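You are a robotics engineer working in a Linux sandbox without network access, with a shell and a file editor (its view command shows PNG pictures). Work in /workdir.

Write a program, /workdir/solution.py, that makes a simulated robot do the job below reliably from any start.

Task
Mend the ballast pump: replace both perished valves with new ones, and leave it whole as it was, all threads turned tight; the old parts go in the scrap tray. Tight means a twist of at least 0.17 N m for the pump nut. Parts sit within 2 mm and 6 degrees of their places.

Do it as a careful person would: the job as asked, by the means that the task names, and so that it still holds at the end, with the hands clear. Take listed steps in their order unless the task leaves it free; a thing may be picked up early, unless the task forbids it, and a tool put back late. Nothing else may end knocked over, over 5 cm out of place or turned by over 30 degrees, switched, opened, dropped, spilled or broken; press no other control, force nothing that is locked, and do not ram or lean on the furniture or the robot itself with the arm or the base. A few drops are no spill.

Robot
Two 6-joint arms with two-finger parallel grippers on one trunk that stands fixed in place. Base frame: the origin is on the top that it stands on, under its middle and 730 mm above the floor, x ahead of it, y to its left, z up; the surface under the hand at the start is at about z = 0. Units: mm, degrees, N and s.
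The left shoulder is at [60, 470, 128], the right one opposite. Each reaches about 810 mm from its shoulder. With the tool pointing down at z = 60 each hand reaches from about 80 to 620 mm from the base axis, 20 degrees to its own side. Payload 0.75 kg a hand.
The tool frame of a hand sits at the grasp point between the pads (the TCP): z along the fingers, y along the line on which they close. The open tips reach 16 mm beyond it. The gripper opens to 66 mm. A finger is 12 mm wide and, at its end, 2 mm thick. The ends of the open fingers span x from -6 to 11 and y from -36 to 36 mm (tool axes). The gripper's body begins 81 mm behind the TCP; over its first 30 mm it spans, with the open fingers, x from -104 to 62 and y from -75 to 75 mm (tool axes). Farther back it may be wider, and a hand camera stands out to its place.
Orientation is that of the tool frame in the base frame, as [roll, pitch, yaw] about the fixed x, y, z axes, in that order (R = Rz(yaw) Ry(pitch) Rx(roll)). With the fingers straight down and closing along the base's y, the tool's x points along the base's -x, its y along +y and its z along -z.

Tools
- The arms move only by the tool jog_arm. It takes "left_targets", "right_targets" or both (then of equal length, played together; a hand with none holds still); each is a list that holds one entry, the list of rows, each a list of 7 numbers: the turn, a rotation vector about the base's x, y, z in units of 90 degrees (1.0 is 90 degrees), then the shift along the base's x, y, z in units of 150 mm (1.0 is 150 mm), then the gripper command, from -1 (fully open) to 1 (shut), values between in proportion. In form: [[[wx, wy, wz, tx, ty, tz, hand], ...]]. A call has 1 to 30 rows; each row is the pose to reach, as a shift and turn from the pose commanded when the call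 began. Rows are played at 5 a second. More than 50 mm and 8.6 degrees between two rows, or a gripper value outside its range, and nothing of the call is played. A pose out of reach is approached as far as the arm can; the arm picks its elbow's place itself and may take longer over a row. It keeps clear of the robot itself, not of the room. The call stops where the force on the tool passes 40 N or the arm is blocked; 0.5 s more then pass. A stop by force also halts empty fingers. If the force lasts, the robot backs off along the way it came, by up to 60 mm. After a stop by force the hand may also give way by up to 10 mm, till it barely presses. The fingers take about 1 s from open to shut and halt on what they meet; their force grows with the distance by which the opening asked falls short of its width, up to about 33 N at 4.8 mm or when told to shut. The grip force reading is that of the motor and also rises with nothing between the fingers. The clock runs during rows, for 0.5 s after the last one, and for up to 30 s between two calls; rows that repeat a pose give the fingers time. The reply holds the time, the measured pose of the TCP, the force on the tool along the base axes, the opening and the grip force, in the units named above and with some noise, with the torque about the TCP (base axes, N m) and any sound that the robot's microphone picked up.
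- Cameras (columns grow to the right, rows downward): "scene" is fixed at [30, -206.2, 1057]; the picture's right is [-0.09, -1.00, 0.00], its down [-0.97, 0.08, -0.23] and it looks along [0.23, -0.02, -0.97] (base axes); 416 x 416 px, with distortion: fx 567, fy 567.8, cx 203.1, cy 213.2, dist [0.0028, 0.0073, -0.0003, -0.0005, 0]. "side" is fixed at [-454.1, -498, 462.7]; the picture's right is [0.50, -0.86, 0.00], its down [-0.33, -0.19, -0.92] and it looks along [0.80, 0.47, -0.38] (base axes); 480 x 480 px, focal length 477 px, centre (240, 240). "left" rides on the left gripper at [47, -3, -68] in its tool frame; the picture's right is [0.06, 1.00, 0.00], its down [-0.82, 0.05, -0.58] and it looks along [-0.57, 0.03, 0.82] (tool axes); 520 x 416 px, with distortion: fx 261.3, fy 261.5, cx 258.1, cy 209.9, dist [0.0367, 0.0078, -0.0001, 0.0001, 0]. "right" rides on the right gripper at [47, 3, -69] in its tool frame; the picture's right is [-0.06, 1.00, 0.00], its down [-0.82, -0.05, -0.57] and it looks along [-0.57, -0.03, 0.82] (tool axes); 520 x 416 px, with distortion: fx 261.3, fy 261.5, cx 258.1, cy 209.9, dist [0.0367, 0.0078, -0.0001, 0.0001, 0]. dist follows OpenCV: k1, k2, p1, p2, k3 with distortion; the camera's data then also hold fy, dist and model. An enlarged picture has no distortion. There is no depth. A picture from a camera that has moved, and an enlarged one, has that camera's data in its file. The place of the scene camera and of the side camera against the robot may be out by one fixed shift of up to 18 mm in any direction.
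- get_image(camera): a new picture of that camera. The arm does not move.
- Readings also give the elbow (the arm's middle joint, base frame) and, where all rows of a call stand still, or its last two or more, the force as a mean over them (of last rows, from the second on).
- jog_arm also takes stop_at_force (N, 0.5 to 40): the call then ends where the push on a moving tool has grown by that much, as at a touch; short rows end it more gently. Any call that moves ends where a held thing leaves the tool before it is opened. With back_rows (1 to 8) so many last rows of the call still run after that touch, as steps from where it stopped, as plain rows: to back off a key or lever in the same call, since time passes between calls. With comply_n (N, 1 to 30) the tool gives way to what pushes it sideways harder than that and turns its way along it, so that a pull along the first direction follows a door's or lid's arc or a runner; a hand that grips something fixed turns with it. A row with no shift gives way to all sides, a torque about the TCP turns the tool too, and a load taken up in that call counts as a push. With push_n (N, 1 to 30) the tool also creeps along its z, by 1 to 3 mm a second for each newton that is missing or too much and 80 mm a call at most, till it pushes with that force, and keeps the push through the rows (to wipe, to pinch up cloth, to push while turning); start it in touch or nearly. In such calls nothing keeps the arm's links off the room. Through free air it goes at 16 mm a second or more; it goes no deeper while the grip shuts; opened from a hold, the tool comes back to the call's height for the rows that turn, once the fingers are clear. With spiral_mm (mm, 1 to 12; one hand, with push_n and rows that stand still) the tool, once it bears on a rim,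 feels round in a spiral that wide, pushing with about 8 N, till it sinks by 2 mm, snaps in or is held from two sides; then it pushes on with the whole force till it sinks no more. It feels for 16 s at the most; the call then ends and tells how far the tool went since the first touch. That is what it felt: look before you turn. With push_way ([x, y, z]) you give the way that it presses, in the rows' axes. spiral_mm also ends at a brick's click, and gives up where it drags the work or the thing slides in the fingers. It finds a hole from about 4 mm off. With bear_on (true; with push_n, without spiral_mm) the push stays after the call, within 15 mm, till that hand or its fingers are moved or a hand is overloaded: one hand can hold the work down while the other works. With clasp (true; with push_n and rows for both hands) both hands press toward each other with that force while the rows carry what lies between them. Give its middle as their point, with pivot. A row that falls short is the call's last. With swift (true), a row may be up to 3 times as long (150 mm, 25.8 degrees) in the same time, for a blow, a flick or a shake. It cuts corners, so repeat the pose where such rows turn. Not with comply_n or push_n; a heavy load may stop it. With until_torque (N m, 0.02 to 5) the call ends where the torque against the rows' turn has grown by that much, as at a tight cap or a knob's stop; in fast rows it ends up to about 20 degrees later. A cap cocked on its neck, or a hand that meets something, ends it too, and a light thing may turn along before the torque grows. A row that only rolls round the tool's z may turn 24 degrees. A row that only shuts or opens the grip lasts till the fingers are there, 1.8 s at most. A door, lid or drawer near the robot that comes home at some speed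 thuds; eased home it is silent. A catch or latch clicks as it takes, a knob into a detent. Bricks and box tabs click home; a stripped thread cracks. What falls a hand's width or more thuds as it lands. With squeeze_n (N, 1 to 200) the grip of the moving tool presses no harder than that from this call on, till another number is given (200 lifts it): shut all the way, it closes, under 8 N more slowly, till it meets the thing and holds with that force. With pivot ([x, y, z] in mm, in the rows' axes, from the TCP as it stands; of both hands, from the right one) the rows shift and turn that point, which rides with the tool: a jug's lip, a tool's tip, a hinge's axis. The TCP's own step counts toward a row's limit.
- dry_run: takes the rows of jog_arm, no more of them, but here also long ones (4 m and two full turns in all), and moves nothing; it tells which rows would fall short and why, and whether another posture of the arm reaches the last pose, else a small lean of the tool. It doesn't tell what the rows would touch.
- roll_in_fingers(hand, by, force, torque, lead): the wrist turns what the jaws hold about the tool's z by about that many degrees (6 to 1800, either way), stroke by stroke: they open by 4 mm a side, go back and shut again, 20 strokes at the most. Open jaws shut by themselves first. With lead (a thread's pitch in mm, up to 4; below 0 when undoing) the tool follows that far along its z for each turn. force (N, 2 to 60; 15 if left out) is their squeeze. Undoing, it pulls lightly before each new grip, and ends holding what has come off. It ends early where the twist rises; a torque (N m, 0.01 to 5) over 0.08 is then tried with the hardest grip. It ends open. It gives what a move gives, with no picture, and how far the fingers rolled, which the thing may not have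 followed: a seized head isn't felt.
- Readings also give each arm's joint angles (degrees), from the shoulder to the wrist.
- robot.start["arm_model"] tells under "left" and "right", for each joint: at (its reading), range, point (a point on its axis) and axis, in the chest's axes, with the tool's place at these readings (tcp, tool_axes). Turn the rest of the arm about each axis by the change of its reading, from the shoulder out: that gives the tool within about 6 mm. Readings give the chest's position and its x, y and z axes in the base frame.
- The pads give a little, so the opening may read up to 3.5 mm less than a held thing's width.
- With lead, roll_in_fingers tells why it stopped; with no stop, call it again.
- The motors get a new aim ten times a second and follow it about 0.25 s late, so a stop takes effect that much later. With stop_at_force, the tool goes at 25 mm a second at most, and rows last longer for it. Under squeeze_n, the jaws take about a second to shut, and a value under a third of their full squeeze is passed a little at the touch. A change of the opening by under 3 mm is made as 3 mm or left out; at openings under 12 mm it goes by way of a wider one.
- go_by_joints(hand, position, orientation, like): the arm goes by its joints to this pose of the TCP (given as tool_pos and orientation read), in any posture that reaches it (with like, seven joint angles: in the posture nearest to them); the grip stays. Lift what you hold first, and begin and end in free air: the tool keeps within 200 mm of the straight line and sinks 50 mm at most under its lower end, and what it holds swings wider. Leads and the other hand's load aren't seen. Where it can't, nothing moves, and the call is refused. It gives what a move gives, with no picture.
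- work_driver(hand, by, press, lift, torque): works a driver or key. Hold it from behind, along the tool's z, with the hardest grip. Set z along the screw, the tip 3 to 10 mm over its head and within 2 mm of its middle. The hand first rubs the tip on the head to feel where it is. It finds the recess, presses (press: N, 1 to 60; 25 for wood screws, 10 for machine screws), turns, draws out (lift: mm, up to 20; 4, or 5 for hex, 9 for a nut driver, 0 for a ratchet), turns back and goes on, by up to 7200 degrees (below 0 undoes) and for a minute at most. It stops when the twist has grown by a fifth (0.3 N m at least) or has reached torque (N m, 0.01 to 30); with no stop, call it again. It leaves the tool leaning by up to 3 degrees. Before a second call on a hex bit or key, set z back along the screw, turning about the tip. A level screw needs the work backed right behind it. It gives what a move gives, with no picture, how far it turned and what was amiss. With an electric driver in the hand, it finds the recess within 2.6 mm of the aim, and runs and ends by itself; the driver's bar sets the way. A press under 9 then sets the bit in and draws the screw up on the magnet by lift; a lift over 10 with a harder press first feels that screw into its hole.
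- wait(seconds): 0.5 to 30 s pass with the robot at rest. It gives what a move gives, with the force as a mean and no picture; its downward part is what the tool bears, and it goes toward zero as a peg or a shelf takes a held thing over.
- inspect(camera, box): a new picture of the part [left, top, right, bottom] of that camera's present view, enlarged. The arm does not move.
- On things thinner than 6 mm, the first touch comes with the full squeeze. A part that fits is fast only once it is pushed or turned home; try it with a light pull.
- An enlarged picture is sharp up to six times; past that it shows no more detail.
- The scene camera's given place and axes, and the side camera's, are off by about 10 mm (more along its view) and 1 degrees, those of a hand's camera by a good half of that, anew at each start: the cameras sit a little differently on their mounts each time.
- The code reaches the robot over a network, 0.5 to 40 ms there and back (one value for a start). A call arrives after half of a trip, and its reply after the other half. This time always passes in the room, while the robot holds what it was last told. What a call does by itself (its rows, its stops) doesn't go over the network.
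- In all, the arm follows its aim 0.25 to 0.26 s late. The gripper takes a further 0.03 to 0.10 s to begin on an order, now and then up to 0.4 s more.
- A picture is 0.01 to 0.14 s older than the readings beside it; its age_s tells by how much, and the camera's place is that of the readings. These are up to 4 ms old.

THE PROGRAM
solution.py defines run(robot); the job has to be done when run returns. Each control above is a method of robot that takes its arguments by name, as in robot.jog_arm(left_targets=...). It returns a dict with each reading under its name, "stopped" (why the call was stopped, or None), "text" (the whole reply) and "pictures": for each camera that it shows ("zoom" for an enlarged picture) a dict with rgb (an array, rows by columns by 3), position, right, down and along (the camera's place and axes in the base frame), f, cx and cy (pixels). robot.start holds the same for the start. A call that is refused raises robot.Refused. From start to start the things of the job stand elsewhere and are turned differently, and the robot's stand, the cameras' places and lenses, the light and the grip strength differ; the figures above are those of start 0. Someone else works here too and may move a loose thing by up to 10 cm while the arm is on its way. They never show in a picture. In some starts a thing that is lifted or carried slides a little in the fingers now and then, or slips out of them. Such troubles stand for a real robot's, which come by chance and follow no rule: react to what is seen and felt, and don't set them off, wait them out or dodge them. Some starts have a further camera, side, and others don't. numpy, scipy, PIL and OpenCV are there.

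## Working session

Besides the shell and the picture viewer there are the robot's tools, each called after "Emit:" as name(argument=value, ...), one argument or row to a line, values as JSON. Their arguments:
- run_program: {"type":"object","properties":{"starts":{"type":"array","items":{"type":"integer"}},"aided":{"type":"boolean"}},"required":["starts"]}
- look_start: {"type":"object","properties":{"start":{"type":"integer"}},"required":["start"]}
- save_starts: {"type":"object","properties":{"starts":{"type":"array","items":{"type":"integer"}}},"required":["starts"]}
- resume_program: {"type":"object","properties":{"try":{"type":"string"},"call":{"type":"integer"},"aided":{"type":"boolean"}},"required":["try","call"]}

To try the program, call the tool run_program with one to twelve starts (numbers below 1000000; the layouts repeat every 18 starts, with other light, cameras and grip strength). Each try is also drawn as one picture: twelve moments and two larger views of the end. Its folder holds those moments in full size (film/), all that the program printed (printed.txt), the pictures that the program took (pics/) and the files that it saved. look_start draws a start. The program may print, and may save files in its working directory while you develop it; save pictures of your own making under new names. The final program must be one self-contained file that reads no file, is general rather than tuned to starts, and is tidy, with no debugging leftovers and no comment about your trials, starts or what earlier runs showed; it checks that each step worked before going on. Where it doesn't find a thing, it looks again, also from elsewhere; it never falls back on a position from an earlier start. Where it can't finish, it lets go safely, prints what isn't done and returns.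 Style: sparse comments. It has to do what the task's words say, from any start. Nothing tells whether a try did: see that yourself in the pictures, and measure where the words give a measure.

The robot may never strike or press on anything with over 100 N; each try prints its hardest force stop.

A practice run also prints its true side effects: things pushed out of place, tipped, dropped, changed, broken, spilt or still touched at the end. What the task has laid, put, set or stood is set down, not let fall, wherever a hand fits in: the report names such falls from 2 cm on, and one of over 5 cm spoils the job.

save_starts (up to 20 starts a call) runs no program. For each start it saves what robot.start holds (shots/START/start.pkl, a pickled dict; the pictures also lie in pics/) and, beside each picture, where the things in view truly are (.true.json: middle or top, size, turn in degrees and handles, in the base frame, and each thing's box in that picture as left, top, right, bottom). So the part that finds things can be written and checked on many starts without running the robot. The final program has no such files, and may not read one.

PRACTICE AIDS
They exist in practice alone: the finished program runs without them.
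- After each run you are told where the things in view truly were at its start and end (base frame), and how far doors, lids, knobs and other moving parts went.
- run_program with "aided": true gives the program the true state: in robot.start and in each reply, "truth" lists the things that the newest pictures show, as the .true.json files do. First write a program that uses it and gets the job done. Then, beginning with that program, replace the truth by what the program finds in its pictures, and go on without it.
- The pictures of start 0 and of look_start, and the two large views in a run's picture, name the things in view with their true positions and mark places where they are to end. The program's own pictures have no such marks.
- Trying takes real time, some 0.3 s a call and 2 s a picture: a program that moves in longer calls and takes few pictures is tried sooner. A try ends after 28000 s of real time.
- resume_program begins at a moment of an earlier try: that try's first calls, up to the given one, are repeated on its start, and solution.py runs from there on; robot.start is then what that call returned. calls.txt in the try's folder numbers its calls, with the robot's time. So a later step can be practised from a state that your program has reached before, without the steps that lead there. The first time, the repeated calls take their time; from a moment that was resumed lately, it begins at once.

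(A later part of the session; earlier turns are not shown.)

```bash
cd /workdir && ls && wc -l src/*.py && cat mk.sh && cat dev/wrap.py && cat dev/x3.py && cat dev/x5.py
```

```text
dev
mk.sh
mont.py
old
pics
runs
shots
solution.py
src
src_v4
src_v5
src_v6
start0
  120 src/a_head.py
  180 src/b_arm.py
  151 src/c_solids.py
  328 src/d_sight.py
  168 src/e_room.py
  767 src/f_job.py
 1714 total
#!/bin/bash
# mk.sh [extra python lines...] : dev build ; mk.sh final : final build
cd /workdir
if [ "$1" = final ]; then cat src/*.py > solution.py; else { cat src/*.py dev/wrap.py; for a in "$@"; do if [ -f "$a" ]; then cat "$a"; else echo "$a"; fi; done; } > solution.py; fi
python3 -c "import ast;ast.parse(open('solution.py').read())"


# ======================================================================= dev wrapper
import pickle, time, sys, traceback, os
np.set_printoptions(precision=2, suppress=True, linewidth=220)
S6=np.array([1,1,1,DEG,DEG,DEG])
_out=open(globals().get('LOGNAME','log.txt'),'w')
def say(*a): print(*a,file=_out,flush=True)
def fm(v,n=1): return '['+' '.join(f'{x:.{n}f}' for x in np.ravel(v))+']'
def pf(T): return fm(T[:3,3])+' t'+fm(T[:2,2]/DEG)+' y%.1f'%(yaw_of(T)/DEG)
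_J=[None]; _depth=[0]
class Proxy:
    def __init__(s,robot): s.r=robot; s.start=robot.start; s.Refused=robot.Refused; s.n=0; s.truth=None; s.f=None if type(robot).__name__=='Replay' else open('calls.pkl','wb'); s.keep(('start',{},robot.start))
    def keep(s,c):
        if s.f is None: return
        r=dict(c[2]); r['pictures']={k:{**v,'rgb':cv2.imencode('.png',np.asarray(v['rgb'],np.uint8))[1]} for k,v in r.get('pictures',{}).items()}
        pickle.dump((c[0],c[1],r),s.f); s.f.flush()
    def __getattr__(s,name):
        def f(**k):
            try: r=getattr(s.r,name)(**k)
            except s.Refused as e: say('   !! REFUSED',name,str(e)[:150]); raise
            s.n+=1; s.keep((name,k,r)); s.truth=r.get('truth') or s.truth
            t=r.get('text','')
            for l in t.split('\n'):
                if any(w in l.lower() for w in('sound','click','thud','crack','heard','short','reach')): say('   !!',l[:200])
            return r
        return f
def _truth(name):
    j=_J[0]; return [(t['centre'],t['yaw'],t['tilt']) for t in (j.robot.truth or []) if name in t['name'] and 'centre' in t and 'gearbox' not in t['name']]
_jog=Arm.jog
def _logjog(s,aims,**o):
    r=_jog(s,aims,**o); j=_J[0]
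    if j is not None and s is j.arm:
        P=inverse(j.pump); want=s.chain(aims[-1]+s.sag+s.offsets)[0]
        say('  '*_depth[0]+f'#{j.robot.n} {s.reply.get("time")}s',pf(P@s.pose),'j6 %.1f/%.1f'%(s.q[5]/DEG,aims[-1][5]/DEG),'F',fm(s.force),'T %.2f'%s.twist,'w',s.width,s.squeeze,o or '',r or '')
    return r
Arm.jog=_logjog
_fit=Fit.__init__
_quiet=[0]
def _logfit(s,picture,shape,guess,slack,others=(),reach=8):
    _fit(s,picture,shape,guess,slack,others,reach); j=_J[0]
    if _quiet[0] and 'LOUD' not in globals(): return
    say('  '*_depth[0]+f'fit #{j.robot.n if j else 0} {shape[0].paint} share %.2f n %d'%(s.share,s.count),'d',fm(six(inverse(guess)@s.pose)/S6),'at',pf(s.pose))
    if 'ONFIT' in globals(): ONFIT(s,picture,shape,others)
Fit.__init__=_logfit
def _traced(name,f):
    def g(s,*a,**k):
        say('  '*_depth[0]+'>',name,*[x.name for x in a if isinstance(x,Part)]); _depth[0]+=1; t=time.process_time()
        try:
            r=f(s,*a,**k)
            for x in a:
                if isinstance(x,Part) and x.on: say('  '*_depth[0]+'=',name,x.name,x.stance,x.on,pf(x.at),r if isinstance(r,(bool,np.bool_,float)) else '','cpu %.1f'%(time.process_time()-t),_truth(x.name) if name in('locate','let_go','check_hold','spot_in','stroke','examine') else '')
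            return r
        except Trouble as e: say('  '*_depth[0]+'TROUBLE in',name,e); raise
        finally: _depth[0]-=1
    return g
for _n,_f in list(vars(Job).items()):
    if callable(_f) and _n[0]!='_' and _n not in('steps','where','assembly','loose','placed','holds','turned','nut_grasp','persist','refresh','measure','solids','go','rise','over','overview','wound_back','travel','pump_views','all_on','clear_heights','was_bare','sighted','guesses'): setattr(Job,_n,_traced(_n,_f))
_ex=Job.examine
def _exa(s,part,place):
    _quiet[0]+=1; t=time.process_time()
    try: r=_ex(s,part,place)
    finally: _quiet[0]-=1
    say('EXAM #%d'%s.robot.n,part.name,'near',fm(place[:3,3],0),'->',(part.stance,part.on,pf(s.where(part)@pose(part.shape[0].at[:3,3]))) if r else None,_truth(part.name),'cpu %.0f'%(time.process_time()-t)); return r
Job.examine=_exa
_ch=Job.check_hold
def _chk(s,part):
    g=part.gripped; r=_ch(s,part)
    if part.gripped is not g: say('SLID',part.name,'#%d'%s.robot.n,fm(six(part.gripped@inverse(g))/S6),fm(part.gripped[:3,3]-g[:3,3]))
    return r
Job.check_hold=_chk
_ti=Job.tighten
def _tig(s,nut):
    T=[]; j=s.arm.jog
    def jj(*a,**k): r=j(*a,**k); T.append(s.arm.twist*(s.arm.opening==0)); return r
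    s.arm.jog=jj
    try: _ti(s,nut)
    finally: del s.arm.jog; say('TIGHT %.2f/%d'%(np.convolve(T,np.ones(3)/3).max(),np.count_nonzero(T)))
Job.tighten=_tig
class _P(pickle.Pickler):
    def persistent_id(s,o):
        if isinstance(o,Proxy): return 'robot'
        if isinstance(o,type) and globals().get(o.__name__) is o and o.__name__!='Rotation': return 'c'+o.__name__
        for n in('PLATE','HEAD','BAR','NUT','TRAY'):
            if o is globals()[n]: return 'c'+n
def load_job(path,robot):
    class U(pickle.Unpickler):
        def persistent_load(s,i): return robot if i=='robot' else globals()[i[1:]]
    return U(open(path,'rb')).load()
def run(robot):
    robot=Proxy(robot); first=0; res=globals().get('RESUME'); status='ok'
    if res:
        job,n=load_job(f'/workdir/runs/{res[0]}/step{res[1]}.pkl',robot); first=res[1]; robot.n=n
    else: job=Job(robot)
    _J[0]=job
    try:
        for k,(text,step,args) in enumerate(job.steps()):
            if k<first: continue
            if k>=globals().get('LAST',99): break
            if robot.f: _P(open(f'step{k}.pkl','wb')).dump((job,robot.n))
            say(f'==== STEP {k} at call {robot.n}: {text}')
            job.persist(step,args)
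            if k==0: say('mount',pf(job.eye.mount),'offsets',fm(job.arm.offsets/DEG,2),'pump',pf(job.pump))
        if robot.f: _P(open(f'step{k if k>=globals().get("LAST",99) else k+1}.pkl','wb')).dump((job,robot.n))
        if 'EXTRA' in globals(): EXTRA(job)
        elif 'LAST' not in globals(): job.withdraw()
    except Exception as e:
        status=f'step {k} {type(e).__name__}: {e}'; say(traceback.format_exc())
        if type(robot.r).__name__=='Replay': raise
        job.eye.look(); robot.get_image(camera='scene')
    say('END',status); print('END',status)
_pg=Proxy.__getattr__
def _cap(s,name):
    if s.f is not None and s.n>globals().get('CAP',1500) and 'capped' not in s.__dict__:
        s.__dict__['capped']=1; raise RuntimeError('call cap')
    return _pg(s,name)
Proxy.__getattr__=_cap
# practice only: let parts go at a random moment of a lift or carry
import random
_rng=random.Random(); _drop={'in':None,'n':0,'done':set()}
_take0=Job.take
def _take(s,part,grasp=None):
    key=(id(part),part.on)
    if part.on!='hand':
        _drop['in']=None
        if key not in _drop['done'] and _drop['n']<globals().get('MOSTDROPS',4) and _rng.random()<globals().get('ODDS',lambda s,p:0.3)(s,part):
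            _drop['in']=_rng.choice([_rng.randrange(6,16),_rng.randrange(8,38)])+(12 if part.on=='pump' and part in s.stack[:2] and _rng.random()<.7 else 0)
        _drop['done'].add(key)
    return _take0(s,part,grasp)
Job.take=_take
_jog1=Arm.jog
def _dropjog(s,aims,**o):
    j=_J[0]
    if j is None or s is not j.arm or not j.all_on('hand') or not s.loaded or _drop['in'] is None: return _jog1(s,aims,**o)
    moving=[k for k in range(len(aims)) if k==0 or np.abs(aims[k]-aims[k-1]).max()>1e-9]
    if _drop['in']>=len(moving): _drop['in']-=len(moving); return _jog1(s,aims,**o)
    k=_drop['in']; _drop['in']=None; _drop['n']+=1; part=j.all_on('hand')[0]; real=s.robot; w=s.width
    class Shim:
        Refused=real.Refused
        def jog_arm(_,**kw):
            rows=kw['right_targets'][0]; n=len(rows)-len(aims)+k; rows=(rows+rows[-1:]*3)[:min(n+3,30)]
            for r in range(n,len(rows)): rows[r]=rows[r][:6]+[1-2*min(w+7,66)/66]
            real.jog_arm(right_targets=[rows]); r=real.jog_arm(right_targets=[[[0]*6+[1]]*3]); real.wait(seconds=1.5)
            return {**r,'stopped':'injected: the thing left'}
        def go_by_joints(_,**kw): return real.go_by_joints(**kw)
    s.robot=Shim()
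    try: r=_jog1(s,aims,**o)
    finally: s.robot=real
    real.get_image(camera='scene')
    say('SLID DROPPED',part.name,'#%d'%real.n,'at',fm(j.where(part)[:3,3],0),_truth(part.name))
    return r
Arm.jog=_dropjog
# practice only: produce fallen stances with the robot, then let the program recover
def _slot():
    for k in range(99):
        try: os.mkdir(f'/workdir/slots/{k}'); return k
        except FileExistsError: pass
        except OSError: return random.randrange(12)
SLOT=_slot() if 'Replay' not in globals() else 0
PLANS=[('head flip','bar edge'),('plate flip','head edge'),('nut flip','plate edge'),('bar edge','plate flip'),('plate edge','head flip'),('head edge','nut flip')]
def _forget(job,part):
    """as after a slip"""
    part.lay('upright'); part.on,part.at='bench',level(part.at)
    def step(p):
        if not job.attempt: raise Trouble('staged')
        if not p.upright or not lies_flat(p.at): job.park(p)
    job.persist(step,(part,))
def _blind_tip(job,part):
    job.examine=lambda *a: True
    try: job.tip(part)
    finally: del job.examine
    job.eye.look(); job.robot.get_image(camera='scene'); say('SLID staged',part.name,part.stance,_truth(part.name))
def _experiment(job,what):
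    name,kind=what.split(); part={'head':job.stack[1],'plate':job.stack[0],'bar':job.stack[2],'nut':job.nuts[1]}[name]
    say('SLID EXPERIMENT',what,'#%d'%job.robot.n)
    job.locate(part) if False else None
    job.tip=lambda p:(_ for _ in ()).throw(StopIteration())
    part.lay('upside down'); loc=job.locate
    full=part.shape; part.shape=part.shape[:1]+[s for s in part.shape[1:] if s.paint=='brass']
    try: job.park(part)
    except StopIteration: pass
    finally: del job.tip
    _blind_tip(job,part); part.shape=part.shape[:1]+[s for s in part.shape[1:] if s.paint=='brass']
    if kind=='edge':
        keep=STANCES['on end']; side=-90 if name=='head' else 90
        STANCES['on end']=tuple(turn_of(flat(0,0,0,-side*DEG)@pose(turn=(-np.pi/2,0,0)))/DEG)
        part.lay('on end'); part.at=part.at@flat(0,0,0,side*DEG); part.shape=part.shape[:1]; STANCES['on end']=keep
        g,r,_,_=part.tipping()
        if not (job.arm.reaches(part.at@g) and job.arm.reaches(part.at@r)): say('SLID cannot reach')
    _blind_tip(job,part)
    if name=='nut':
        part.lay('upright'); job.persist(job.screw_on,(part,)); say('SLID nut on',_truth('nut')); job.persist(job.park,(part,))
    else: _forget(job,part)
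    job.robot.get_image(camera='scene'); say('SLID DONE',what,'#%d'%job.robot.n,part.stance,_truth(part.name))
if SLOT<6:
    MOSTDROPS=0
    def _steps(s,_st=Job.steps):
        todo=list(PLANS[SLOT])
        for k,item in enumerate(_st(s)):
            if k==3 and 'nut flip' in todo: todo.remove('nut flip'); yield 'x',(lambda:_once(s,'nut flip')),()
            if k==6:
                for w in todo: yield 'x',(lambda w=w:_once(s,w)),()
                yield 'x',s.put_back,(s.stack[0],); yield 'x',s.put_back,(s.stack[1],); yield 'x',s.put_back,(s.stack[2],)
                return
            yield item
    def _once(job,what):
        try: _experiment(job,what)
        except Trouble as e:
            say('SLID FAILED',what,e); job.arm.grip(66); job.rise(200)
            for p in job.all_on('hand'): p.on,p.at='bench',level(job.where(p))
    Job.steps=_steps
```

```bash
cd /workdir && cat src/a_head.py src/b_arm.py
```

```text
"""Mend the ballast pump with the right arm.

The hand camera is fitted to shape models of the fingers, the pump and its parts; every
grip and every placing is aimed by these fits and checked afterwards.
Units: mm, N and, unless a name says degrees, radians. Poses are 4 x 4 matrices.
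"""
from contextlib import suppress
from copy import copy

import cv2
import numpy as np
from scipy.ndimage import maximum_filter1d
from scipy.spatial.transform import Rotation

DEG = np.pi / 180


class Trouble(Exception):
    """A step did not work."""


class Lost(Trouble):
    """A part is nowhere to be seen."""


# ---------------------------------------------------------------- geometry

def unit(v):
    return v / np.maximum(np.linalg.norm(v, axis=-1, keepdims=True), 1e-12)


def pose(shift=(0, 0, 0), turn=(0, 0, 0)):
    T = np.eye(4)
    T[:3, :3] = cv2.Rodrigues(np.array(turn, float))[0]
    T[:3, 3] = shift
    return T


def flat(x, y, z=0.0, yaw=0.0):
    return pose((x, y, z), (0, 0, yaw))


def inverse(T):
    out = np.eye(4)
    out[:3, :3] = T[:3, :3].T
    out[:3, 3] = -T[:3, :3].T @ T[:3, 3]
    return out


def carry(T, points):
    return np.asarray(points, float) @ T[:3, :3].T + T[:3, 3]


def turn_of(R):
    return Rotation.from_matrix(R[:3, :3]).as_rotvec()


def six(T):
    return np.r_[T[:3, 3], turn_of(T)]


def gap(A, B):
    """Shift and turn from pose A to pose B, in the axes that both are given in."""
    return np.r_[B[:3, 3] - A[:3, 3], turn_of(B[:3, :3] @ A[:3, :3].T)]


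def nudged(T, step):
    out = pose(T[:3, 3] + step[:3], step[3:])
    out[:3, :3] = out[:3, :3] @ T[:3, :3]
    return out


def shifted(T, x=0.0, y=0.0, z=0.0):
    return pose((x, y, z)) @ T


def yaw_of(T):
    return np.arctan2(T[1, 0], T[0, 0])


def level(T, z=0.0):
    return flat(T[0, 3], T[1, 3], z, yaw_of(T))


def tilt_of(T):
    return np.arccos(np.clip(abs(T[2, 2]), 0, 1))


def lies_flat(T):
    return tilt_of(T) < 3 * DEG and T[2, 3] < 3.5


def apart(A, B):
    return np.linalg.norm(A[:2, 3] - B[:2, 3])


def wrap(angle, period=2 * np.pi):
    return (angle + period / 2) % period - period / 2


def downward(x, y, z, yaw):
    """Tool pose with the fingers down; yaw is the heading of the camera's side of the hand."""
    return flat(x, y, z, yaw) @ np.diag([1.0, -1, -1, 1])


def spread(mm, degrees):
    return np.r_[np.broadcast_to(mm, 3), np.broadcast_to(degrees, 3) * DEG]


def lattice(*axes):
    return np.stack(np.meshgrid(*axes, indexing="ij"), -1).reshape(-1, len(axes)).astype(float)


def best_first(scored):
    return sorted(scored, key=lambda item: -item[0])


def linearised(function, x):
    value = function(x)
    return value, np.stack([function(x + d) - value for d in np.eye(len(x)) * 1e-5], 1) / 1e-5


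# ---------------------------------------------------------------- the arm

JOINTS = [0, 1, 3, 4, 5, 6]
MOST_SAG = np.array([0.6, 2.4, 1.6, 0.6, 1.2, 1.0]) * DEG
OPEN = 66.0


class Arm:
    """One arm, moved along straight lines with the joints' friction allowed for."""

    def __init__(self, robot, side):
        self.robot, self.side = robot, side
        model = robot.start["arm_model"][side]
        axes = np.array(robot.start["chest axes"], float).T
        chest = pose(robot.start["chest position"], turn_of(axes))
        self.points = carry(chest, np.array(model["point"])[JOINTS])
        self.axes = unit(np.array(model["axis"], float)[JOINTS]) @ chest[:3, :3].T
        self.rest = np.array(model["at"], float)[JOINTS] * DEG
        self.limits = np.array(model["range"], float)[JOINTS] * DEG
        self.tool = chest @ pose(model["tcp"], turn_of(np.array(model["tool_axes"], float).T))
        self.offsets, self.sag = np.zeros(6), np.zeros(6)
        self.opening = OPEN
        self.read(robot.start)
        self.anchor()

    def chain(self, q):
        T, columns = np.eye(4), []
        for point, axis, angle in zip(self.points, self.axes, q - self.rest):
            columns.append((carry(T, point), T[:3, :3] @ axis))
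            link = pose(turn=axis * angle)
            link[:3, 3] = point - link[:3, :3] @ point
            T = T @ link
        T = T @ self.tool
        points, axes = map(np.array, zip(*columns))
        return T, np.c_[np.cross(axes, T[:3, 3] - points), axes].T

    def solve(self, T, q):
        for _ in range(30):
            now, slope = self.chain(q)
            step = np.linalg.lstsq(slope, gap(now, T), rcond=None)[0]
            q = q + step * min(1, 0.4 / max(abs(step).max(), 1e-9))
            if abs(step).max() < 1e-5:
                return q
        raise Trouble("a pose is out of reach")

    def read(self, reply):
        def value(name):
            return np.array(reply[f"{self.side}_{name}"], float)

        q = value("joint angles")[JOINTS] * DEG
        told = pose(value("tool_pos"), Rotation.from_euler("xyz", value("orientation"), degrees=True).as_rotvec())
        now, slope = self.chain(q)
        weight = 1 / spread(0.08, 0.05)
        rows = np.vstack([slope * weight[:, None], np.eye(6) / (0.05 * DEG)])
        self.q = q + np.linalg.lstsq(rows, np.r_[gap(now, told) * weight, np.zeros(6)], rcond=None)[0]
        self.force, self.twist = value("wrist_force"), -told[:3, 2] @ value("moment")
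        self.width, self.squeeze = float(value("width")), float(value("gripper_force"))
        self.reply = reply

    @property
    def pose(self):
        return self.chain(self.q + self.offsets)[0]

    def friction(self, q):
        """How far each joint trails its aim; the shoulder's friction grows with the reach."""
        reach = np.linalg.norm(self.chain(q)[0][:2, 3] - self.points[0, :2])
        return np.array([0.08, 0.42 + reach / 900, 0.26, 0.02, 0.06, 0.08]) * DEG

    def anchor(self):
        """Command the present pose outright, since rows only count from the last command."""
        self.aim = self.q - self.sag
        T = self.chain(self.aim)[0]
        angles = Rotation.from_matrix(T[:3, :3]).as_euler("xyz", degrees=True)
        like = list(map(float, self.reply[f"{self.side}_joint angles"]))
        with suppress(self.robot.Refused):
            self.read(self.robot.go_by_joints(hand=self.side, position=T[:3, 3].tolist(),
                                              orientation=angles.tolist(), like=like))

    @property
    def loaded(self):
        return self.opening == 0 and self.width > 3

    def line(self, target, step, start=None):
        """Joint angles along the straight way to target; the wrist rolls the way that its range allows."""
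        q = self.q + self.offsets if start is None else start
        start = self.chain(q)[0]
        heading = [np.arctan2(*(T[:2, 3] - self.points[0, :2])[::-1]) for T in (start, target)]
        swing = wrap(heading[1] - heading[0])
        sense = np.sign(self.chain(q)[1][5, 5])
        roll = wrap(q[5] + sense * (yaw_of(target) - yaw_of(start) - swing)) - q[5]
        spin = sense * roll + swing
        rest = gap(nudged(start, np.r_[0, 0, 0, 0, 0, spin]), target)
        n = int(max(1, np.ceil(np.linalg.norm(rest[:3]) / step),
                    np.ceil((abs(spin) + np.linalg.norm(rest[3:])) / (7 * DEG))))
        way = []
        for share in np.arange(1, n + 1) / n:
            q = self.solve(nudged(nudged(start, np.r_[0, 0, 0, 0, 0, spin * share]), rest * share), q)
            way.append(q)
        return way

    def reaches(self, target, margin=6 * DEG):
        try:
            q = self.line(target, 80)[-1] - self.offsets
        except Trouble:
            return False
        return bool(((q > self.limits[:, 0] + margin) & (q < self.limits[:, 1] - margin)).all())

    def attainable(self, target):
        """target, drawn toward the shoulder as far as it takes to reach it."""
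        inward = unit(self.points[0, :2] - target[:2, 3])
        for pull in range(0, 200, 10):
            near = shifted(target, *(inward * pull))
            if self.reaches(near, np.array([10, 10, 10, 10, 10, -10]) * DEG):
                return near
        raise Trouble("a pose is out of reach")

    def play(self, way, hold=2, free=True, **options):
        """Follow joint angles; each joint is led by its friction in the direction that it moves."""
        aim, last, sense, aims = self.aim, self.q, np.zeros(6), []
        for q in way:
            q = np.clip(q - self.offsets, self.limits[:, 0] + 2 * DEG, self.limits[:, 1] - 2 * DEG)
            moves = abs(q - last) > 0.03 * DEG
            sense, last = np.where(moves, np.sign(q - last), sense), np.where(moves, q, last)
            friction = self.friction(q)
            aim = np.where(moves, q - self.sag + sense * friction, aim)
            aims.append(aim)
        before = self.q
        stopped = self.jog(aims + aims[-1:] * hold, **options)
        if free and hold and not stopped:
            lag = self.q - self.aim
            slid = (self.q - before) * sense > 0.15 * DEG
            sag = np.where(slid, lag + sense * friction, np.clip(self.sag, lag - friction, lag + friction))
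            self.sag = np.clip(sag, -MOST_SAG, MOST_SAG)
        return stopped

    def jog(self, aims, **options):
        first = gap(self.chain(self.aim)[0], self.chain(aims[0])[0])
        n = int(max(np.linalg.norm(first[:3]) / 45, np.linalg.norm(first[3:]) / (8 * DEG)))
        aims = [*np.linspace(self.aim, aims[0], n + 2), *aims[1:]]
        origin, *poses = [self.chain(aim)[0] for aim in aims]
        steps, grip = [gap(origin, T) for T in poses], 1 - 2 * self.opening / OPEN
        rows = [[*map(float, step[3:] / (90 * DEG)), *map(float, step[:3] / 150), grip] for step in steps]
        self.read(self.robot.jog_arm(**{f"{self.side}_targets": [rows]}, **options))
        self.aim, stopped = aims[-1], self.reply["stopped"]
        if stopped:
            self.anchor()
        return stopped

    def move(self, *targets, step=30.0, hold=2, **options):
        way = []
        for target in targets:
            way += self.line(target, step, way[-1] if way else None)
        while way:
            part, way = way[:24], way[24:]
            stopped = self.play(part, 0 if way else hold, **options)
            if stopped:
                return stopped
        return None

    def settle(self, target, within, tries=4):
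        """Move in free air until the tool is within so many mm sideways; after so many tries less will do."""
        for k in range(tries + 6):
            miss, limit = gap(self.pose, target), within * max(1, 1 + (k - tries) / 3)
            if (np.hypot(*miss[:2]) < limit and abs(miss[2]) < 2.5 * limit
                    and np.linalg.norm(miss[3:]) < max(limit, 0.5) * DEG):
                return
            if self.move(target) or self.force[2] > 12:
                return

    def roll(self, angle, step=22 * DEG, **options):
        """Turn the last joint alone, to this angle; the others are told to stay where they are."""
        still, change = self.q - self.sag, np.r_[np.zeros(5), angle - self.q[5]]
        n = int(abs(change[5]) / step) + 1
        return self.jog([still + change * min(k, n) / n for k in range(n + 2)], **options)

    def grip(self, opening):
        self.opening = float(np.clip(opening, 0, OPEN))
        self.jog([self.q - self.sag] * 3)
```

```bash
cd /workdir && cat src/c_solids.py src/d_sight.py
```

```text
# ---------------------------------------------------------------- solids

class Solid:
    """A box, or a cylinder along its own z, that is painted in one colour."""

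    def __init__(self, paint, half, at, round_=False, traced=True):
        self.paint, self.half, self.at, self.round, self.traced = paint, half, at, round_, traced

    def depth(self, eye, rays):
        """How far along each ray the solid begins."""
        eye, rays = carry(inverse(self.at), eye), rays @ self.at[:3, :3]
        rays = np.where(abs(rays) < 1e-9, 1e-9, rays)
        a, b = (-self.half - eye) / rays, (self.half - eye) / rays
        near, far = np.minimum(a, b), np.maximum(a, b)
        if self.round:
            qa = (rays[:, :2] ** 2).sum(1)
            qb = rays[:, :2] @ eye[:2]
            disc = qb ** 2 - qa * (eye[:2] @ eye[:2] - self.half[0] ** 2)
            root = np.sqrt(np.maximum(disc, 0))
            enter = np.where(disc > 0, np.maximum(near[:, 2], (-qb - root) / qa), np.inf)
            leave = np.minimum(far[:, 2], (-qb + root) / qa)
        else:
            enter, leave = near.max(1), far.min(1)
        return np.where((enter <= leave) & (enter > 0), enter, np.inf)

    def distance(self, points):
        """Signed distance of points from the surface."""
        points = carry(inverse(self.at), points)
        beyond = abs(points) - self.half
        if self.round:
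            beyond = np.stack([np.hypot(points[..., 0], points[..., 1]) - self.half[0], beyond[..., 2]], -1)
        return np.linalg.norm(np.maximum(beyond, 0), axis=-1) + np.minimum(beyond.max(-1), 0)

    def outline(self, eye, step):
        """Points, tangents and outward normals of the outline seen from eye."""
        eye = carry(inverse(self.at), eye)
        points, tangents = self.rims(eye, step) if self.round else self.edges(eye, step)
        normals = unit(np.cross(tangents, points - eye))
        normals *= np.sign((normals * points).sum(1))[:, None]
        return carry(self.at, points), tangents @ self.at[:3, :3].T, normals @ self.at[:3, :3].T

    def edges(self, eye, step):
        """The level edges of a box, short of its rounded corners."""
        points, tangents = [np.zeros((0, 3))], [np.zeros((0, 3))]
        for k in (0, 1):
            reach = self.half[k] - 3
            n = int(min(2 * reach / step, 40))
            for side, end in ((1, 1), (1, -1), (-1, 1), (-1, -1)):
                if n > 0 and (side * eye[1 - k] > self.half[1 - k]) != (end * eye[2] > self.half[2]):
                    p = np.tile(self.half * (side, side, end), (n, 1))
                    p[:, k] = ((np.arange(n) + 0.5) * 2 / n - 1) * reach
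                    points.append(p)
                    tangents.append(np.tile(np.eye(3)[k], (n, 1)))
        return np.vstack(points), np.vstack(tangents)

    def rims(self, eye, step):
        radius, _, height = self.half
        n = int(np.clip(2 * np.pi * radius / step, 16, 48))
        angle = np.arange(n) * 2 * np.pi / n
        out = np.c_[np.cos(angle), np.sin(angle), np.zeros(n)]
        points, tangents = [], []
        for end in (1, -1):
            keep = (out @ eye > radius) != (end * eye[2] > height)
            points.append(out[keep] * radius + (0, 0, end * height))
            tangents.append(np.cross([0, 0, 1], out[keep]))
        off = np.hypot(*eye[:2])
        n = int(min(2 * height * off / np.linalg.norm(eye) / step, 20))
        if n and off > radius:
            z = ((np.arange(n) + 0.5) * 2 / n - 1) * height
            for side in (1, -1):
                a = np.arctan2(eye[1], eye[0]) + side * np.arccos(radius / off)
                points.append(np.c_[np.full(n, np.cos(a) * radius), np.full(n, np.sin(a) * radius), z])
                tangents.append(np.tile([0.0, 0, 1], (n, 1)))
        return np.vstack(points), np.vstack(tangents)


def block(paint, x, y, z, at=np.eye(4), **more):
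    low, high = np.array([x, y, z], float).T
    return Solid(paint, (high - low) / 2, at @ pose((high + low) / 2), **more)


def rod(paint, x, y, radius, z, **more):
    return block(paint, (x - radius, x + radius), (y - radius, y + radius), z, round_=True, **more)


def moved(shape, T):
    return [Solid(s.paint, s.half, T @ s.at, s.round, s.traced) for s in shape]


def cast(solids, eye, rays):
    """Index of the solid that each ray meets first (-1: none)."""
    depths = [solid.depth(eye, rays.reshape(-1, 3)) for solid in solids]
    return (np.argmin([np.full(rays[..., 0].size, 1e9), *depths], 0) - 1).reshape(rays.shape[:-1])


def distance(solids, points):
    return np.min([solid.distance(points) for solid in solids], 0)


def grown(shape, by):
    return [Solid(s.paint, s.half + by, s.at, s.round) for s in shape]


def corners(shape):
    return np.vstack([carry(solid.at, lattice(*[(-h, h) for h in solid.half])) for solid in shape])


def top_of(solid):
    return solid.at[2, 3] + abs(solid.at[2, :3]) @ solid.half


# Log brightness, log red/green and log blue/green, each against the mat's.
PAINTS = {
    "mat": (0, 0, 0), "wood": (-0.17, 0.33, -0.14), "black": (-1.0, 0.18, 0.1), "hole": (-1.9, 0.15, 0.1),
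    "green": (-0.73, -0.58, -0.2), "white": (0.21, 0.18, 0.1), "steel": (0, 0.15, 0.15),
    "brass": (-0.2, 0.26, -0.22), "orange": (-0.5, 0.92, -0.5), "red": (-0.44, 0.9, 0.07),
    "brown": (-1.0, 0.41, -0.04), "grey": (-0.3, 0.18, 0.1),
}

ALONG_X = pose(turn=(0, np.pi / 2, 0))
STUDS, SOCKETS = (-45.0, 45.0), (-17.0, 17.0)
STUD_TOP, BODY_TOP = 101.0, 45.0


def holes(places, radius, *heights, paint="hole"):
    return [rod(paint, 0, y, radius, (z - 0.05, z + 0.05)) for y in places for z in heights]


def valve(paint):
    return [rod(paint, 0, 0, 7.9, (0, 15.6)), block(paint, (-2, 2), (-3.2, 3.2), (15.6, 23), traced=False)]


# The pump's frame lies on the bench between the studs, with x toward the motor.
PUMP = [block("wood", (-34.3, 81.2), (-65.7, 65.7), (0, 8.8)),
        block("black", (-22.5, 22.5), (-55.5, 55.5), (8.8, 42), traced=False),
        block("black", (-23, 23), (-56, 56), (42, BODY_TOP)),
        rod("steel", 0, 0, 16, (20, 72), at=pose((0, 0, 26)) @ ALONG_X, traced=False),
        *[rod("steel", 0, y, 3, (BODY_TOP, STUD_TOP), traced=False) for y in STUDS]]
PLATE = [block("green", (-21, 21), (-55, 55), (0, 14)), *holes(STUDS, 3.5, 0, 14), *holes(SOCKETS, 5, 14),
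         *holes(SOCKETS, 8.5, 0)]
HEAD = [block("white", (-21, 21), (-55, 55), (0, 22)), *holes(STUDS, 3.5, 0, 22), *holes(SOCKETS, 6, 0, paint="grey"),
        *[rod("brass", 0, y, 4, (-39, -21), at=pose((0, 0, 11)) @ ALONG_X, traced=False) for y in SOCKETS]]
BAR = [block("steel", (-10, 10), (-55, 55), (0, 9)), *holes(STUDS, 3.5, 0, 9)]
NUT = [rod("brass", 0, 0, 12, (1.2, 12.2))]
TRAY = [block("red", (-55, 55), (-42.5, 42.5), (0, 4)),
        *[block("red", (x - 3, x + 3), (-42.5, 42.5), (4, 22)) for x in (-52, 52)],
        *[block("red", (-55, 55), (y - 3, y + 3), (4, 22)) for y in (-39.5, 39.5)]]
ROBOT = [rod("black", 0, 0, 55, (0, 60)), rod("black", 0, 0, 42, (0, 220)),
         rod("black", 60, -470, 130, (0, 25)), rod("black", 60, -470, 90, (0, 260))]


# ---------------------------------------------------------------- pictures

def tint(rgb):
    r, g, b = np.moveaxis(np.log(rgb + 6.0), -1, 0)
    return np.stack([(r + g + b) / 3, r - g, b - g], -1)


def mat_tint(pictures):
    """The commonest greenish tint."""
    tints = np.vstack([tint(picture.soft[::4, ::4]).reshape(-1, 3) for picture in pictures])
    tints = tints[(tints[:, 1] + tints[:, 2] < -0.12) & (tints[:, 0] > 3.8)]
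    if len(tints) < 100:
        raise Trouble("the mat is not in view")
    centre = np.median(tints, 0)
    for width in (0.15, 0.08, 0.04):
        weight = np.exp(-((tints - centre)[:, 1:] ** 2).sum(1) / width ** 2)
        centre = weight @ tints / weight.sum()
    return centre


def resemblance(tints, paint):
    """From 0 to 1: how like the paint these tints are."""
    mean = np.array(PAINTS[paint])
    width = np.r_[0.7, 0.05 + 0.2 * abs(mean[1:])]
    return np.exp(-(((tints - mean) / width) ** 2).sum(-1) / 2)


def colour_step(inside, outside):
    """Weights that turn the change of tint across an edge into 1; and for metal, which may look dark or
    glare, the weight of any brightness step and the part of that step that doesn't count."""
    if {inside, outside} == {"steel", "white"}:
        return 0, 0, 0, 3.0, 0
    change = np.subtract(PAINTS[outside], PAINTS[inside])
    weighted = change * (0.15, 1, 1)
    return *weighted / (weighted @ change), 1.5 * (inside == "brass"), 0.4


class Picture:
    def __init__(self, data):
        self.soft = cv2.GaussianBlur(np.asarray(data["rgb"], np.float32), (0, 0), 0.6)
        self.size = np.array(self.soft.shape[1::-1])
        self.focal = np.array([data["f"], data.get("fy", data["f"])], float)
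        self.centre = np.array([data["cx"], data["cy"]], float)
        self.k = np.asarray(data.get("dist", np.zeros(5)), float)[:2]
        self.camera = pose(data["position"], turn_of(np.c_[data["right"], data["down"], data["along"]]))
        self.mat = np.zeros(3)
        self.wedges = []

    @property
    def eye(self):
        return self.camera[:3, 3]

    def pixels(self, points):
        points = carry(inverse(self.camera), points)
        x = points[..., :2] / np.maximum(points[..., 2:], 1e-3)
        r2 = np.minimum((x ** 2).sum(-1, keepdims=True), 9)
        return x * (1 + self.k[0] * r2 + self.k[1] * r2 ** 2) * self.focal + self.centre

    def rays(self, pixels):
        x = bent = (np.asarray(pixels, float) - self.centre) / self.focal
        for _ in range(4):
            r2 = (x ** 2).sum(-1, keepdims=True)
            x = bent / (1 + self.k[0] * r2 + self.k[1] * r2 ** 2)
        return unit(np.concatenate([x, np.ones_like(x[..., :1])], -1)) @ self.camera[:3, :3].T

    def ground(self, pixels, z):
        """Where the pixels' rays come down to height z."""
        rays = self.rays(pixels)
        return self.eye + rays * (z - self.eye[2]) / np.minimum(rays[..., 2:], -0.05)

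    def colours(self, pixels):
        at = np.clip(pixels - 0.5, -1, 2000).astype(np.float32).reshape(len(pixels), -1, 2)
        found = cv2.remap(self.soft, at[..., 0], at[..., 1], cv2.INTER_LINEAR, borderMode=cv2.BORDER_REPLICATE)
        return found.reshape(*pixels.shape[:-1], 3)

    def tints(self, pixels):
        return tint(self.colours(pixels)) - self.mat

    def clear(self, pixels, margin=4.0):
        """Which pixels lie inside the picture and off the fingers."""
        ok = ((pixels > margin) & (pixels < self.size - margin)).all(-1)
        rays = self.rays(np.clip(pixels, 0, self.size)) @ self.camera[:3, :3]
        for planes in self.wedges:
            ok &= (rays @ planes.T).max(-1) > margin / self.focal[0]
        return ok


class Trace:
    """The visible outline of a shape in a picture, with the colour step expected across it."""

    def __init__(self, picture, shape, T, others):
        solids, found = moved(shape, T), []
        for k, solid in enumerate(solids):
            if solid.traced:
                step = 4 * np.linalg.norm(solid.at[:3, 3] - picture.eye) / picture.focal[0]
                p, t, n = solid.outline(picture.eye, step)
                found.append([p, t, n, np.full(len(p), k)])
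        p, t, n, owner = map(np.concatenate, zip(*found))
        at = picture.pixels(p)
        along = unit(picture.pixels(p + 0.1 * t) - at)
        normal = np.c_[along[:, 1], -along[:, 0]]
        normal *= np.sign(((picture.pixels(p + 0.1 * n) - at) * normal).sum(1))[:, None]
        keep = picture.clear(at)
        p, at, normal, owner = p[keep], at[keep], normal[keep], owner[keep]

        solids += list(others)
        probes = at[:, None] + np.array([-3, -1.2, 1.2, 3])[:, None] * normal[:, None]
        met = cast(solids, picture.eye, picture.rays(probes))
        seen = np.array([solid.paint for solid in solids] + ["mat"])[met]
        keep = ((met[:, 1] == owner) & (seen[:, 0] == seen[:, 1]) & (seen[:, 2] == seen[:, 3])
                & (seen[:, 1] != seen[:, 2]))
        self.points, self.at, self.normal = carry(inverse(T), p[keep]), at[keep], normal[keep]
        self.steps = np.reshape([colour_step(*sides) for sides in seen[keep, 1:3]], (-1, 1, 5))

    def response(self, change):
        """How well changes of tint (one row per outline point) match the expected step."""
        gloss = self.steps[..., 3] * np.maximum(abs(change[..., 0]) - self.steps[..., 4], 0)
        return (change * self.steps[..., :3]).sum(-1) + gloss

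    def slide(self, picture, reach):
        """The shift in the picture, within reach pixels, that best lays the outline on edges."""
        shifts = lattice(*[np.arange(-reach, reach + 0.1, 1.0 if reach < 15 else 2.0)] * 2)
        at, side = self.at[:, None] + shifts, 2.5 * self.normal[:, None]
        score = np.clip(self.response(picture.tints(at + side) - picture.tints(at - side)), 0, 0.7).mean(0)
        return shifts[np.argmax(score - 0.02 * (shifts ** 2).sum(1) / reach ** 2)]

    def offsets(self, picture, reach):
        """Distance along each normal to the edge found there, and the strength of that edge."""
        steps = np.arange(-2 * reach - 6, 2 * reach + 7) / 2
        colours = picture.colours(self.at[:, None] + steps[:, None] * self.normal[:, None])
        tints = tint(colours)
        response = self.response(tints[:, 9:-3] - tints[:, 3:-9])
        best = np.argmax(np.minimum(response, 0.8 + 0.2 * response) * (1 - 0.4 * (steps[6:-6] / reach) ** 2), 1)
        rows = np.arange(len(best))
        strength = np.where((best > 0) & (best < 4 * reach), response[rows, best], 0)
        window = colours[rows[:, None], best[:, None] + np.arange(2, 11)]
        span = window[:, -1] - window[:, 0]
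        share = np.einsum("nkc,nc->nk", window - window[:, :1], span) / ((span ** 2).sum(1)[:, None] + 1)
        return steps[best + 6] + 2.25 - np.clip(share, 0, 1).sum(1) / 2, strength


class Fit:
    """The pose of a shape that lays its outline on the picture's edges.

    slack is the uncertainty of guess along and about the shape's own axes; count is the
    number of outline points that found their edge, and share their part of all.
    A single straight edge counts for nothing."""

    def __init__(self, picture, shape, guess, slack, others=(), reach=8):
        self.pose, self.share, self.count = guess, 0.0, 0
        self.guess, self.prior = guess, np.diag(1 / slack ** 2)
        for span in (reach, 6, 4, 3, 3) if reach > 6 else (reach, 3, 3):
            trace = self.trace = Trace(picture, shape, self.pose, others)
            if len(trace.at) < 8:
                return
            if span > 6:
                offsets = trace.normal @ trace.slide(picture, reach)
                self.settle(picture, offsets, np.ones(len(offsets)), 3 + abs(offsets).max(), stiff=True)
            else:
                offsets, strength = trace.offsets(picture, span)
                weight = np.clip((strength - 0.12) / 0.4, 0, 1)
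                miss = self.settle(picture, offsets, weight, max(span / 4, 0.6))
        self.good = (weight > 0.1) & (abs(miss) < 1.0)
        if self.good.any() and np.linalg.norm(trace.normal[self.good].mean(0)) < 0.95:
            self.share, self.count = self.good.mean(), int(self.good.sum())

    def settle(self, picture, offsets, weight, width, stiff=False):
        trace = self.trace
        aim = (trace.at * trace.normal).sum(1) + offsets
        noise = 0.35 * np.sqrt(1 + len(aim) / 30)
        prior = self.prior + (np.diag(1 / spread(1e3, 1.0) ** 2) if stiff else 0)

        def misses(step):
            points = carry(self.pose @ pose(step[:3], step[3:]), trace.points)
            return (picture.pixels(points) * trace.normal).sum(1) - aim

        for scale in (3, 3, 1, 1, 1, 1):
            miss, slope = linearised(misses, np.zeros(6))
            w = weight / (1 + (miss / (scale * width)) ** 2) ** 2 / noise ** 2
            pull = (slope.T * w) @ miss + prior @ six(inverse(self.guess) @ self.pose)
            step = -np.linalg.solve((slope.T * w) @ slope + prior, pull)
            self.pose = self.pose @ pose(step[:3], step[3:])
        return misses(np.zeros(6))


def likeness(picture, shape, T, others=(), reach=0.0):
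    """How well the colours agree with the shape at T, shifted by up to reach mm; and that shifted pose."""
    solids = moved(shape, T)
    box = picture.pixels(corners(solids))
    low, high = np.clip([box.min(0), box.max(0)], 0, picture.size)
    margin = 2 + 0.12 * (high - low).max()
    pixels = lattice(*np.linspace(low - margin, high + margin, 26).T)
    pixels = pixels[picture.clear(pixels)]
    met = cast(solids + list(others), picture.eye, picture.rays(pixels))
    own = (met >= 0) & (met < len(solids))
    if own.sum() < 25:
        return 0.0, T
    middle = solids[0].at[:3, 3]
    moves = lattice(*[np.linspace(-reach, reach, 11 if reach else 1)] * 2, [0])
    tints = picture.tints(pixels[:, None] + picture.pixels(middle + moves) - picture.pixels(middle))
    paints = np.array([solid.paint for solid in solids])[met[own]]
    names, counts = np.unique(paints[paints != "hole"], return_counts=True)
    inside = [resemblance(tints[own][paints == name], name).mean(0) for name in names]
    score = np.average(inside, 0, np.sqrt(counts))
    if (met < 0).any():
        score -= resemblance(tints[met < 0], solids[0].paint).mean(0)
    return score.max(), shifted(T, *moves[score.argmax()])


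def sightings(picture, shape, rests, others=()):
    """Poses in which the shape may stand in the picture, each with its likeness.

    rests are the poses to try, at the origin, the likelier first. They are moved to each patch of the
    shape's main colour that the other solids do not account for, on top of what lies under it."""
    main, middle = shape[0], (rests[0] @ shape[0].at)[:3, 3]
    pixels = lattice(*[np.arange(n) + 0.5 for n in picture.size[::-1]])[:, ::-1].reshape(*picture.size[::-1], 2)
    tints = picture.tints(pixels)
    mask = (resemblance(tints, main.paint) > 0.3) & picture.clear(pixels, 1)
    alike = [solid for solid in others if resemblance(np.array(PAINTS[solid.paint]), main.paint) > 0.2]
    mask[mask] = cast(grown(alike, 4), picture.eye, picture.rays(pixels[mask])) < 0
    mask = cv2.morphologyEx(mask.astype(np.uint8), cv2.MORPH_OPEN, np.ones((2, 2)))
    _, labels, stats, centres = cv2.connectedComponentsWithStats(mask)
    size = np.ptp(corners(shape), axis=0)
    found = []
    for label in range(1, len(stats)):
        place = picture.ground(centres[label] + 0.5, middle[2])
        scale = picture.focal[0] / np.linalg.norm(place - picture.eye)
        if not (0.15 < stats[label, 4] / (size[0] * size[1] * scale ** 2) < 5 and in_reach(place)):
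            continue
        patch = (labels == label).astype(np.uint8)
        border = cv2.dilate(patch, np.ones((13, 13))) > cv2.dilate(patch, np.ones((5, 5)))
        known = cast(others, picture.eye, picture.rays(pixels[border])) >= 0
        if np.maximum(resemblance(tints[border], "mat"), known).mean() < 0.15:
            continue
        for solid in others:
            over = picture.ground(centres[label] + 0.5, top_of(solid) + middle[2])
            if place[2] < over[2] < 110 and solid.distance(over - (0, 0, middle[2] + 1)) < 0:
                place = over
        scored = [likeness(picture, shape, shifted(rest, *(place - carry(rest, main.at[:3, 3]))), others,
                           0.25 * size.max()) for rest in rests]
        found.append(scored[np.argmax([score - 0.03 * k / len(rests) for k, (score, _) in enumerate(scored)])])
    return found


def ridge_turn(picture, T):
    """How far the duckbill of the valve at T is turned from the y axis, in an enlarged picture."""
    wedge = np.array([(x * half, y * 3.2, z) for half, z in ((3.2, 16.5), (0.65, 23))
                      for x, y in ((1, 1), (-1, 1), (-1, -1), (1, -1))])
    edges = np.array([pair for k in range(4) for pair in ((k, (k + 1) % 4), (k + 4, (k + 1) % 4 + 4), (k, k + 4))])
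    scale = picture.focal[0] / np.linalg.norm(picture.eye - T[:3, 3])
    shifts = lattice(*[np.linspace(-0.5, 0.5, 9) * scale] * 2)
    turns, scores = np.arange(-90, 90, 1.5) * DEG, []
    for turn in turns:
        start, end = picture.pixels(carry(T @ flat(0, 0, 0, turn), wedge))[edges.T]
        at = start[:, None] + np.linspace(0.1, 0.9, 12)[:, None] * (end - start)[:, None]
        at = (at[:, :, None] + shifts).reshape(len(edges), -1, 2)
        side = 2 * unit(end - start)[:, None, ::-1] * (1, -1)
        step = (picture.tints(at + side) - picture.tints(at - side))[..., 0].reshape(len(edges), 12, -1)
        scores.append((np.linalg.norm(end - start, axis=1) @ np.sqrt(abs(step.mean(1)))).max())
    return turns[np.argmax(scores)]


def in_reach(point):
    return -90 < point[0] < 520 and -480 < point[1] < 160


# ---------------------------------------------------------------- the hand

def finger_edges(width):
    """For each finger, the corners of its outline as the hand camera sees it, in tool axes."""
    y = width / 2 - 0.12
    points = np.array([(15.5, y + 17.9, -20), (8.3, y + 1.8, 16), (8.3, y, 16), (-1.6, y, 16), (-19.8, y + 5.1, -34)])
    return [points * (1, -1, 1), points]


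def finger_wedges(mount, width):
    wedges = []
    for points in finger_edges(width):
        seen = carry(inverse(mount), points)
        planes = unit(np.cross(seen[:-1], seen[1:]))
        wedges.append(planes * -np.sign(planes @ seen.mean(0))[:, None])
    return wedges


def hull(opening):
    """Points on the underside of the hand, in tool axes."""
    levels = [(16, (-2, 9), 2), (6, (-6, 11), 6.5), (-6, (-10, 2, 13), 12), (-20, (-15, 0, 16), 18),
              (-40, (-22, 0, 20), 27), (-60, (-25, 0, 23), 35)]
    finger = np.vstack([lattice(xs, opening / 2 + np.array([1.6 - z / 10, out]), [z]) for z, xs, out in levels])
    body = lattice(np.linspace(-104, 62, 14), np.linspace(-75, 75, 13), [-81])
    return np.vstack([finger, finger * (1, -1, 1), body, lattice((35, 60), (-18, 0, 24), [-60])])


def fit_mount(pictures, width, nominal):
    """The hand camera's pose on the tool, from the outline of the fingers in its pictures."""
    def outline(error):
        pictures[0].camera = nudged(nominal, error)
        points, normals = [], []
        for sign, edge in zip((-1, 1), finger_edges(width)):
            for k, n in ((0, 30), (2, 8), (3, 30)):
                share = np.linspace(0.06, 0.94, n)[:, None] + np.array([0, 0.01])[:, None, None]
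                at, ahead = pictures[0].pixels(edge[k] + share * (edge[k + 1] - edge[k]))
                points.append(at)
                normals.append(unit(ahead - at)[:, ::-1] * (-sign, sign))
        return np.vstack(points), np.vstack(normals)

    slack, error = spread(6, 0.5), np.zeros(6)
    for reach in (45, 30, 16, 8, 4, 2, 2):
        at, normal = outline(error)
        steps = np.arange(-2 * reach - 6, 2 * reach + 7) / 2
        across = at[:, None] + steps[:, None] * normal[:, None]
        grey = np.median([picture.colours(across).mean(-1) for picture in pictures], 0)
        rise = np.log(grey[:, 10:-2] + 8) - np.log(grey[:, 2:-10] + 8)
        best = rise.argmax(1)
        window = np.take_along_axis(grey, best[:, None] + np.arange(1, 12), 1)
        share = (window - window[:, :1]) / np.maximum(window[:, -1:] - window[:, :1], 1)
        edge = at + normal * (steps[best + 6] + 2.75 - np.clip(share, 0, 1).sum(1) / 2)[:, None]
        ok = (rise.max(1) > 0.3) & ((edge > 5) & (edge < pictures[0].size - 5)).all(1)
        for scale in (2.0, 1.0, 0.4, 0.2):
            miss, slope = linearised(lambda e: ((outline(e)[0] - edge) * normal).sum(1)[ok], error)
            w = 4 / (1 + (miss / (scale * reach)) ** 2) ** 2
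            error = error - np.linalg.solve((slope.T * w) @ slope + np.diag(slack ** -2.0),
                                            (slope.T * w) @ miss + error / slack ** 2)
    if (abs(miss) < 0.8).sum() < 0.5 * len(at):
        raise Trouble("the fingers are not seen clearly")
    return nudged(nominal, error)
```

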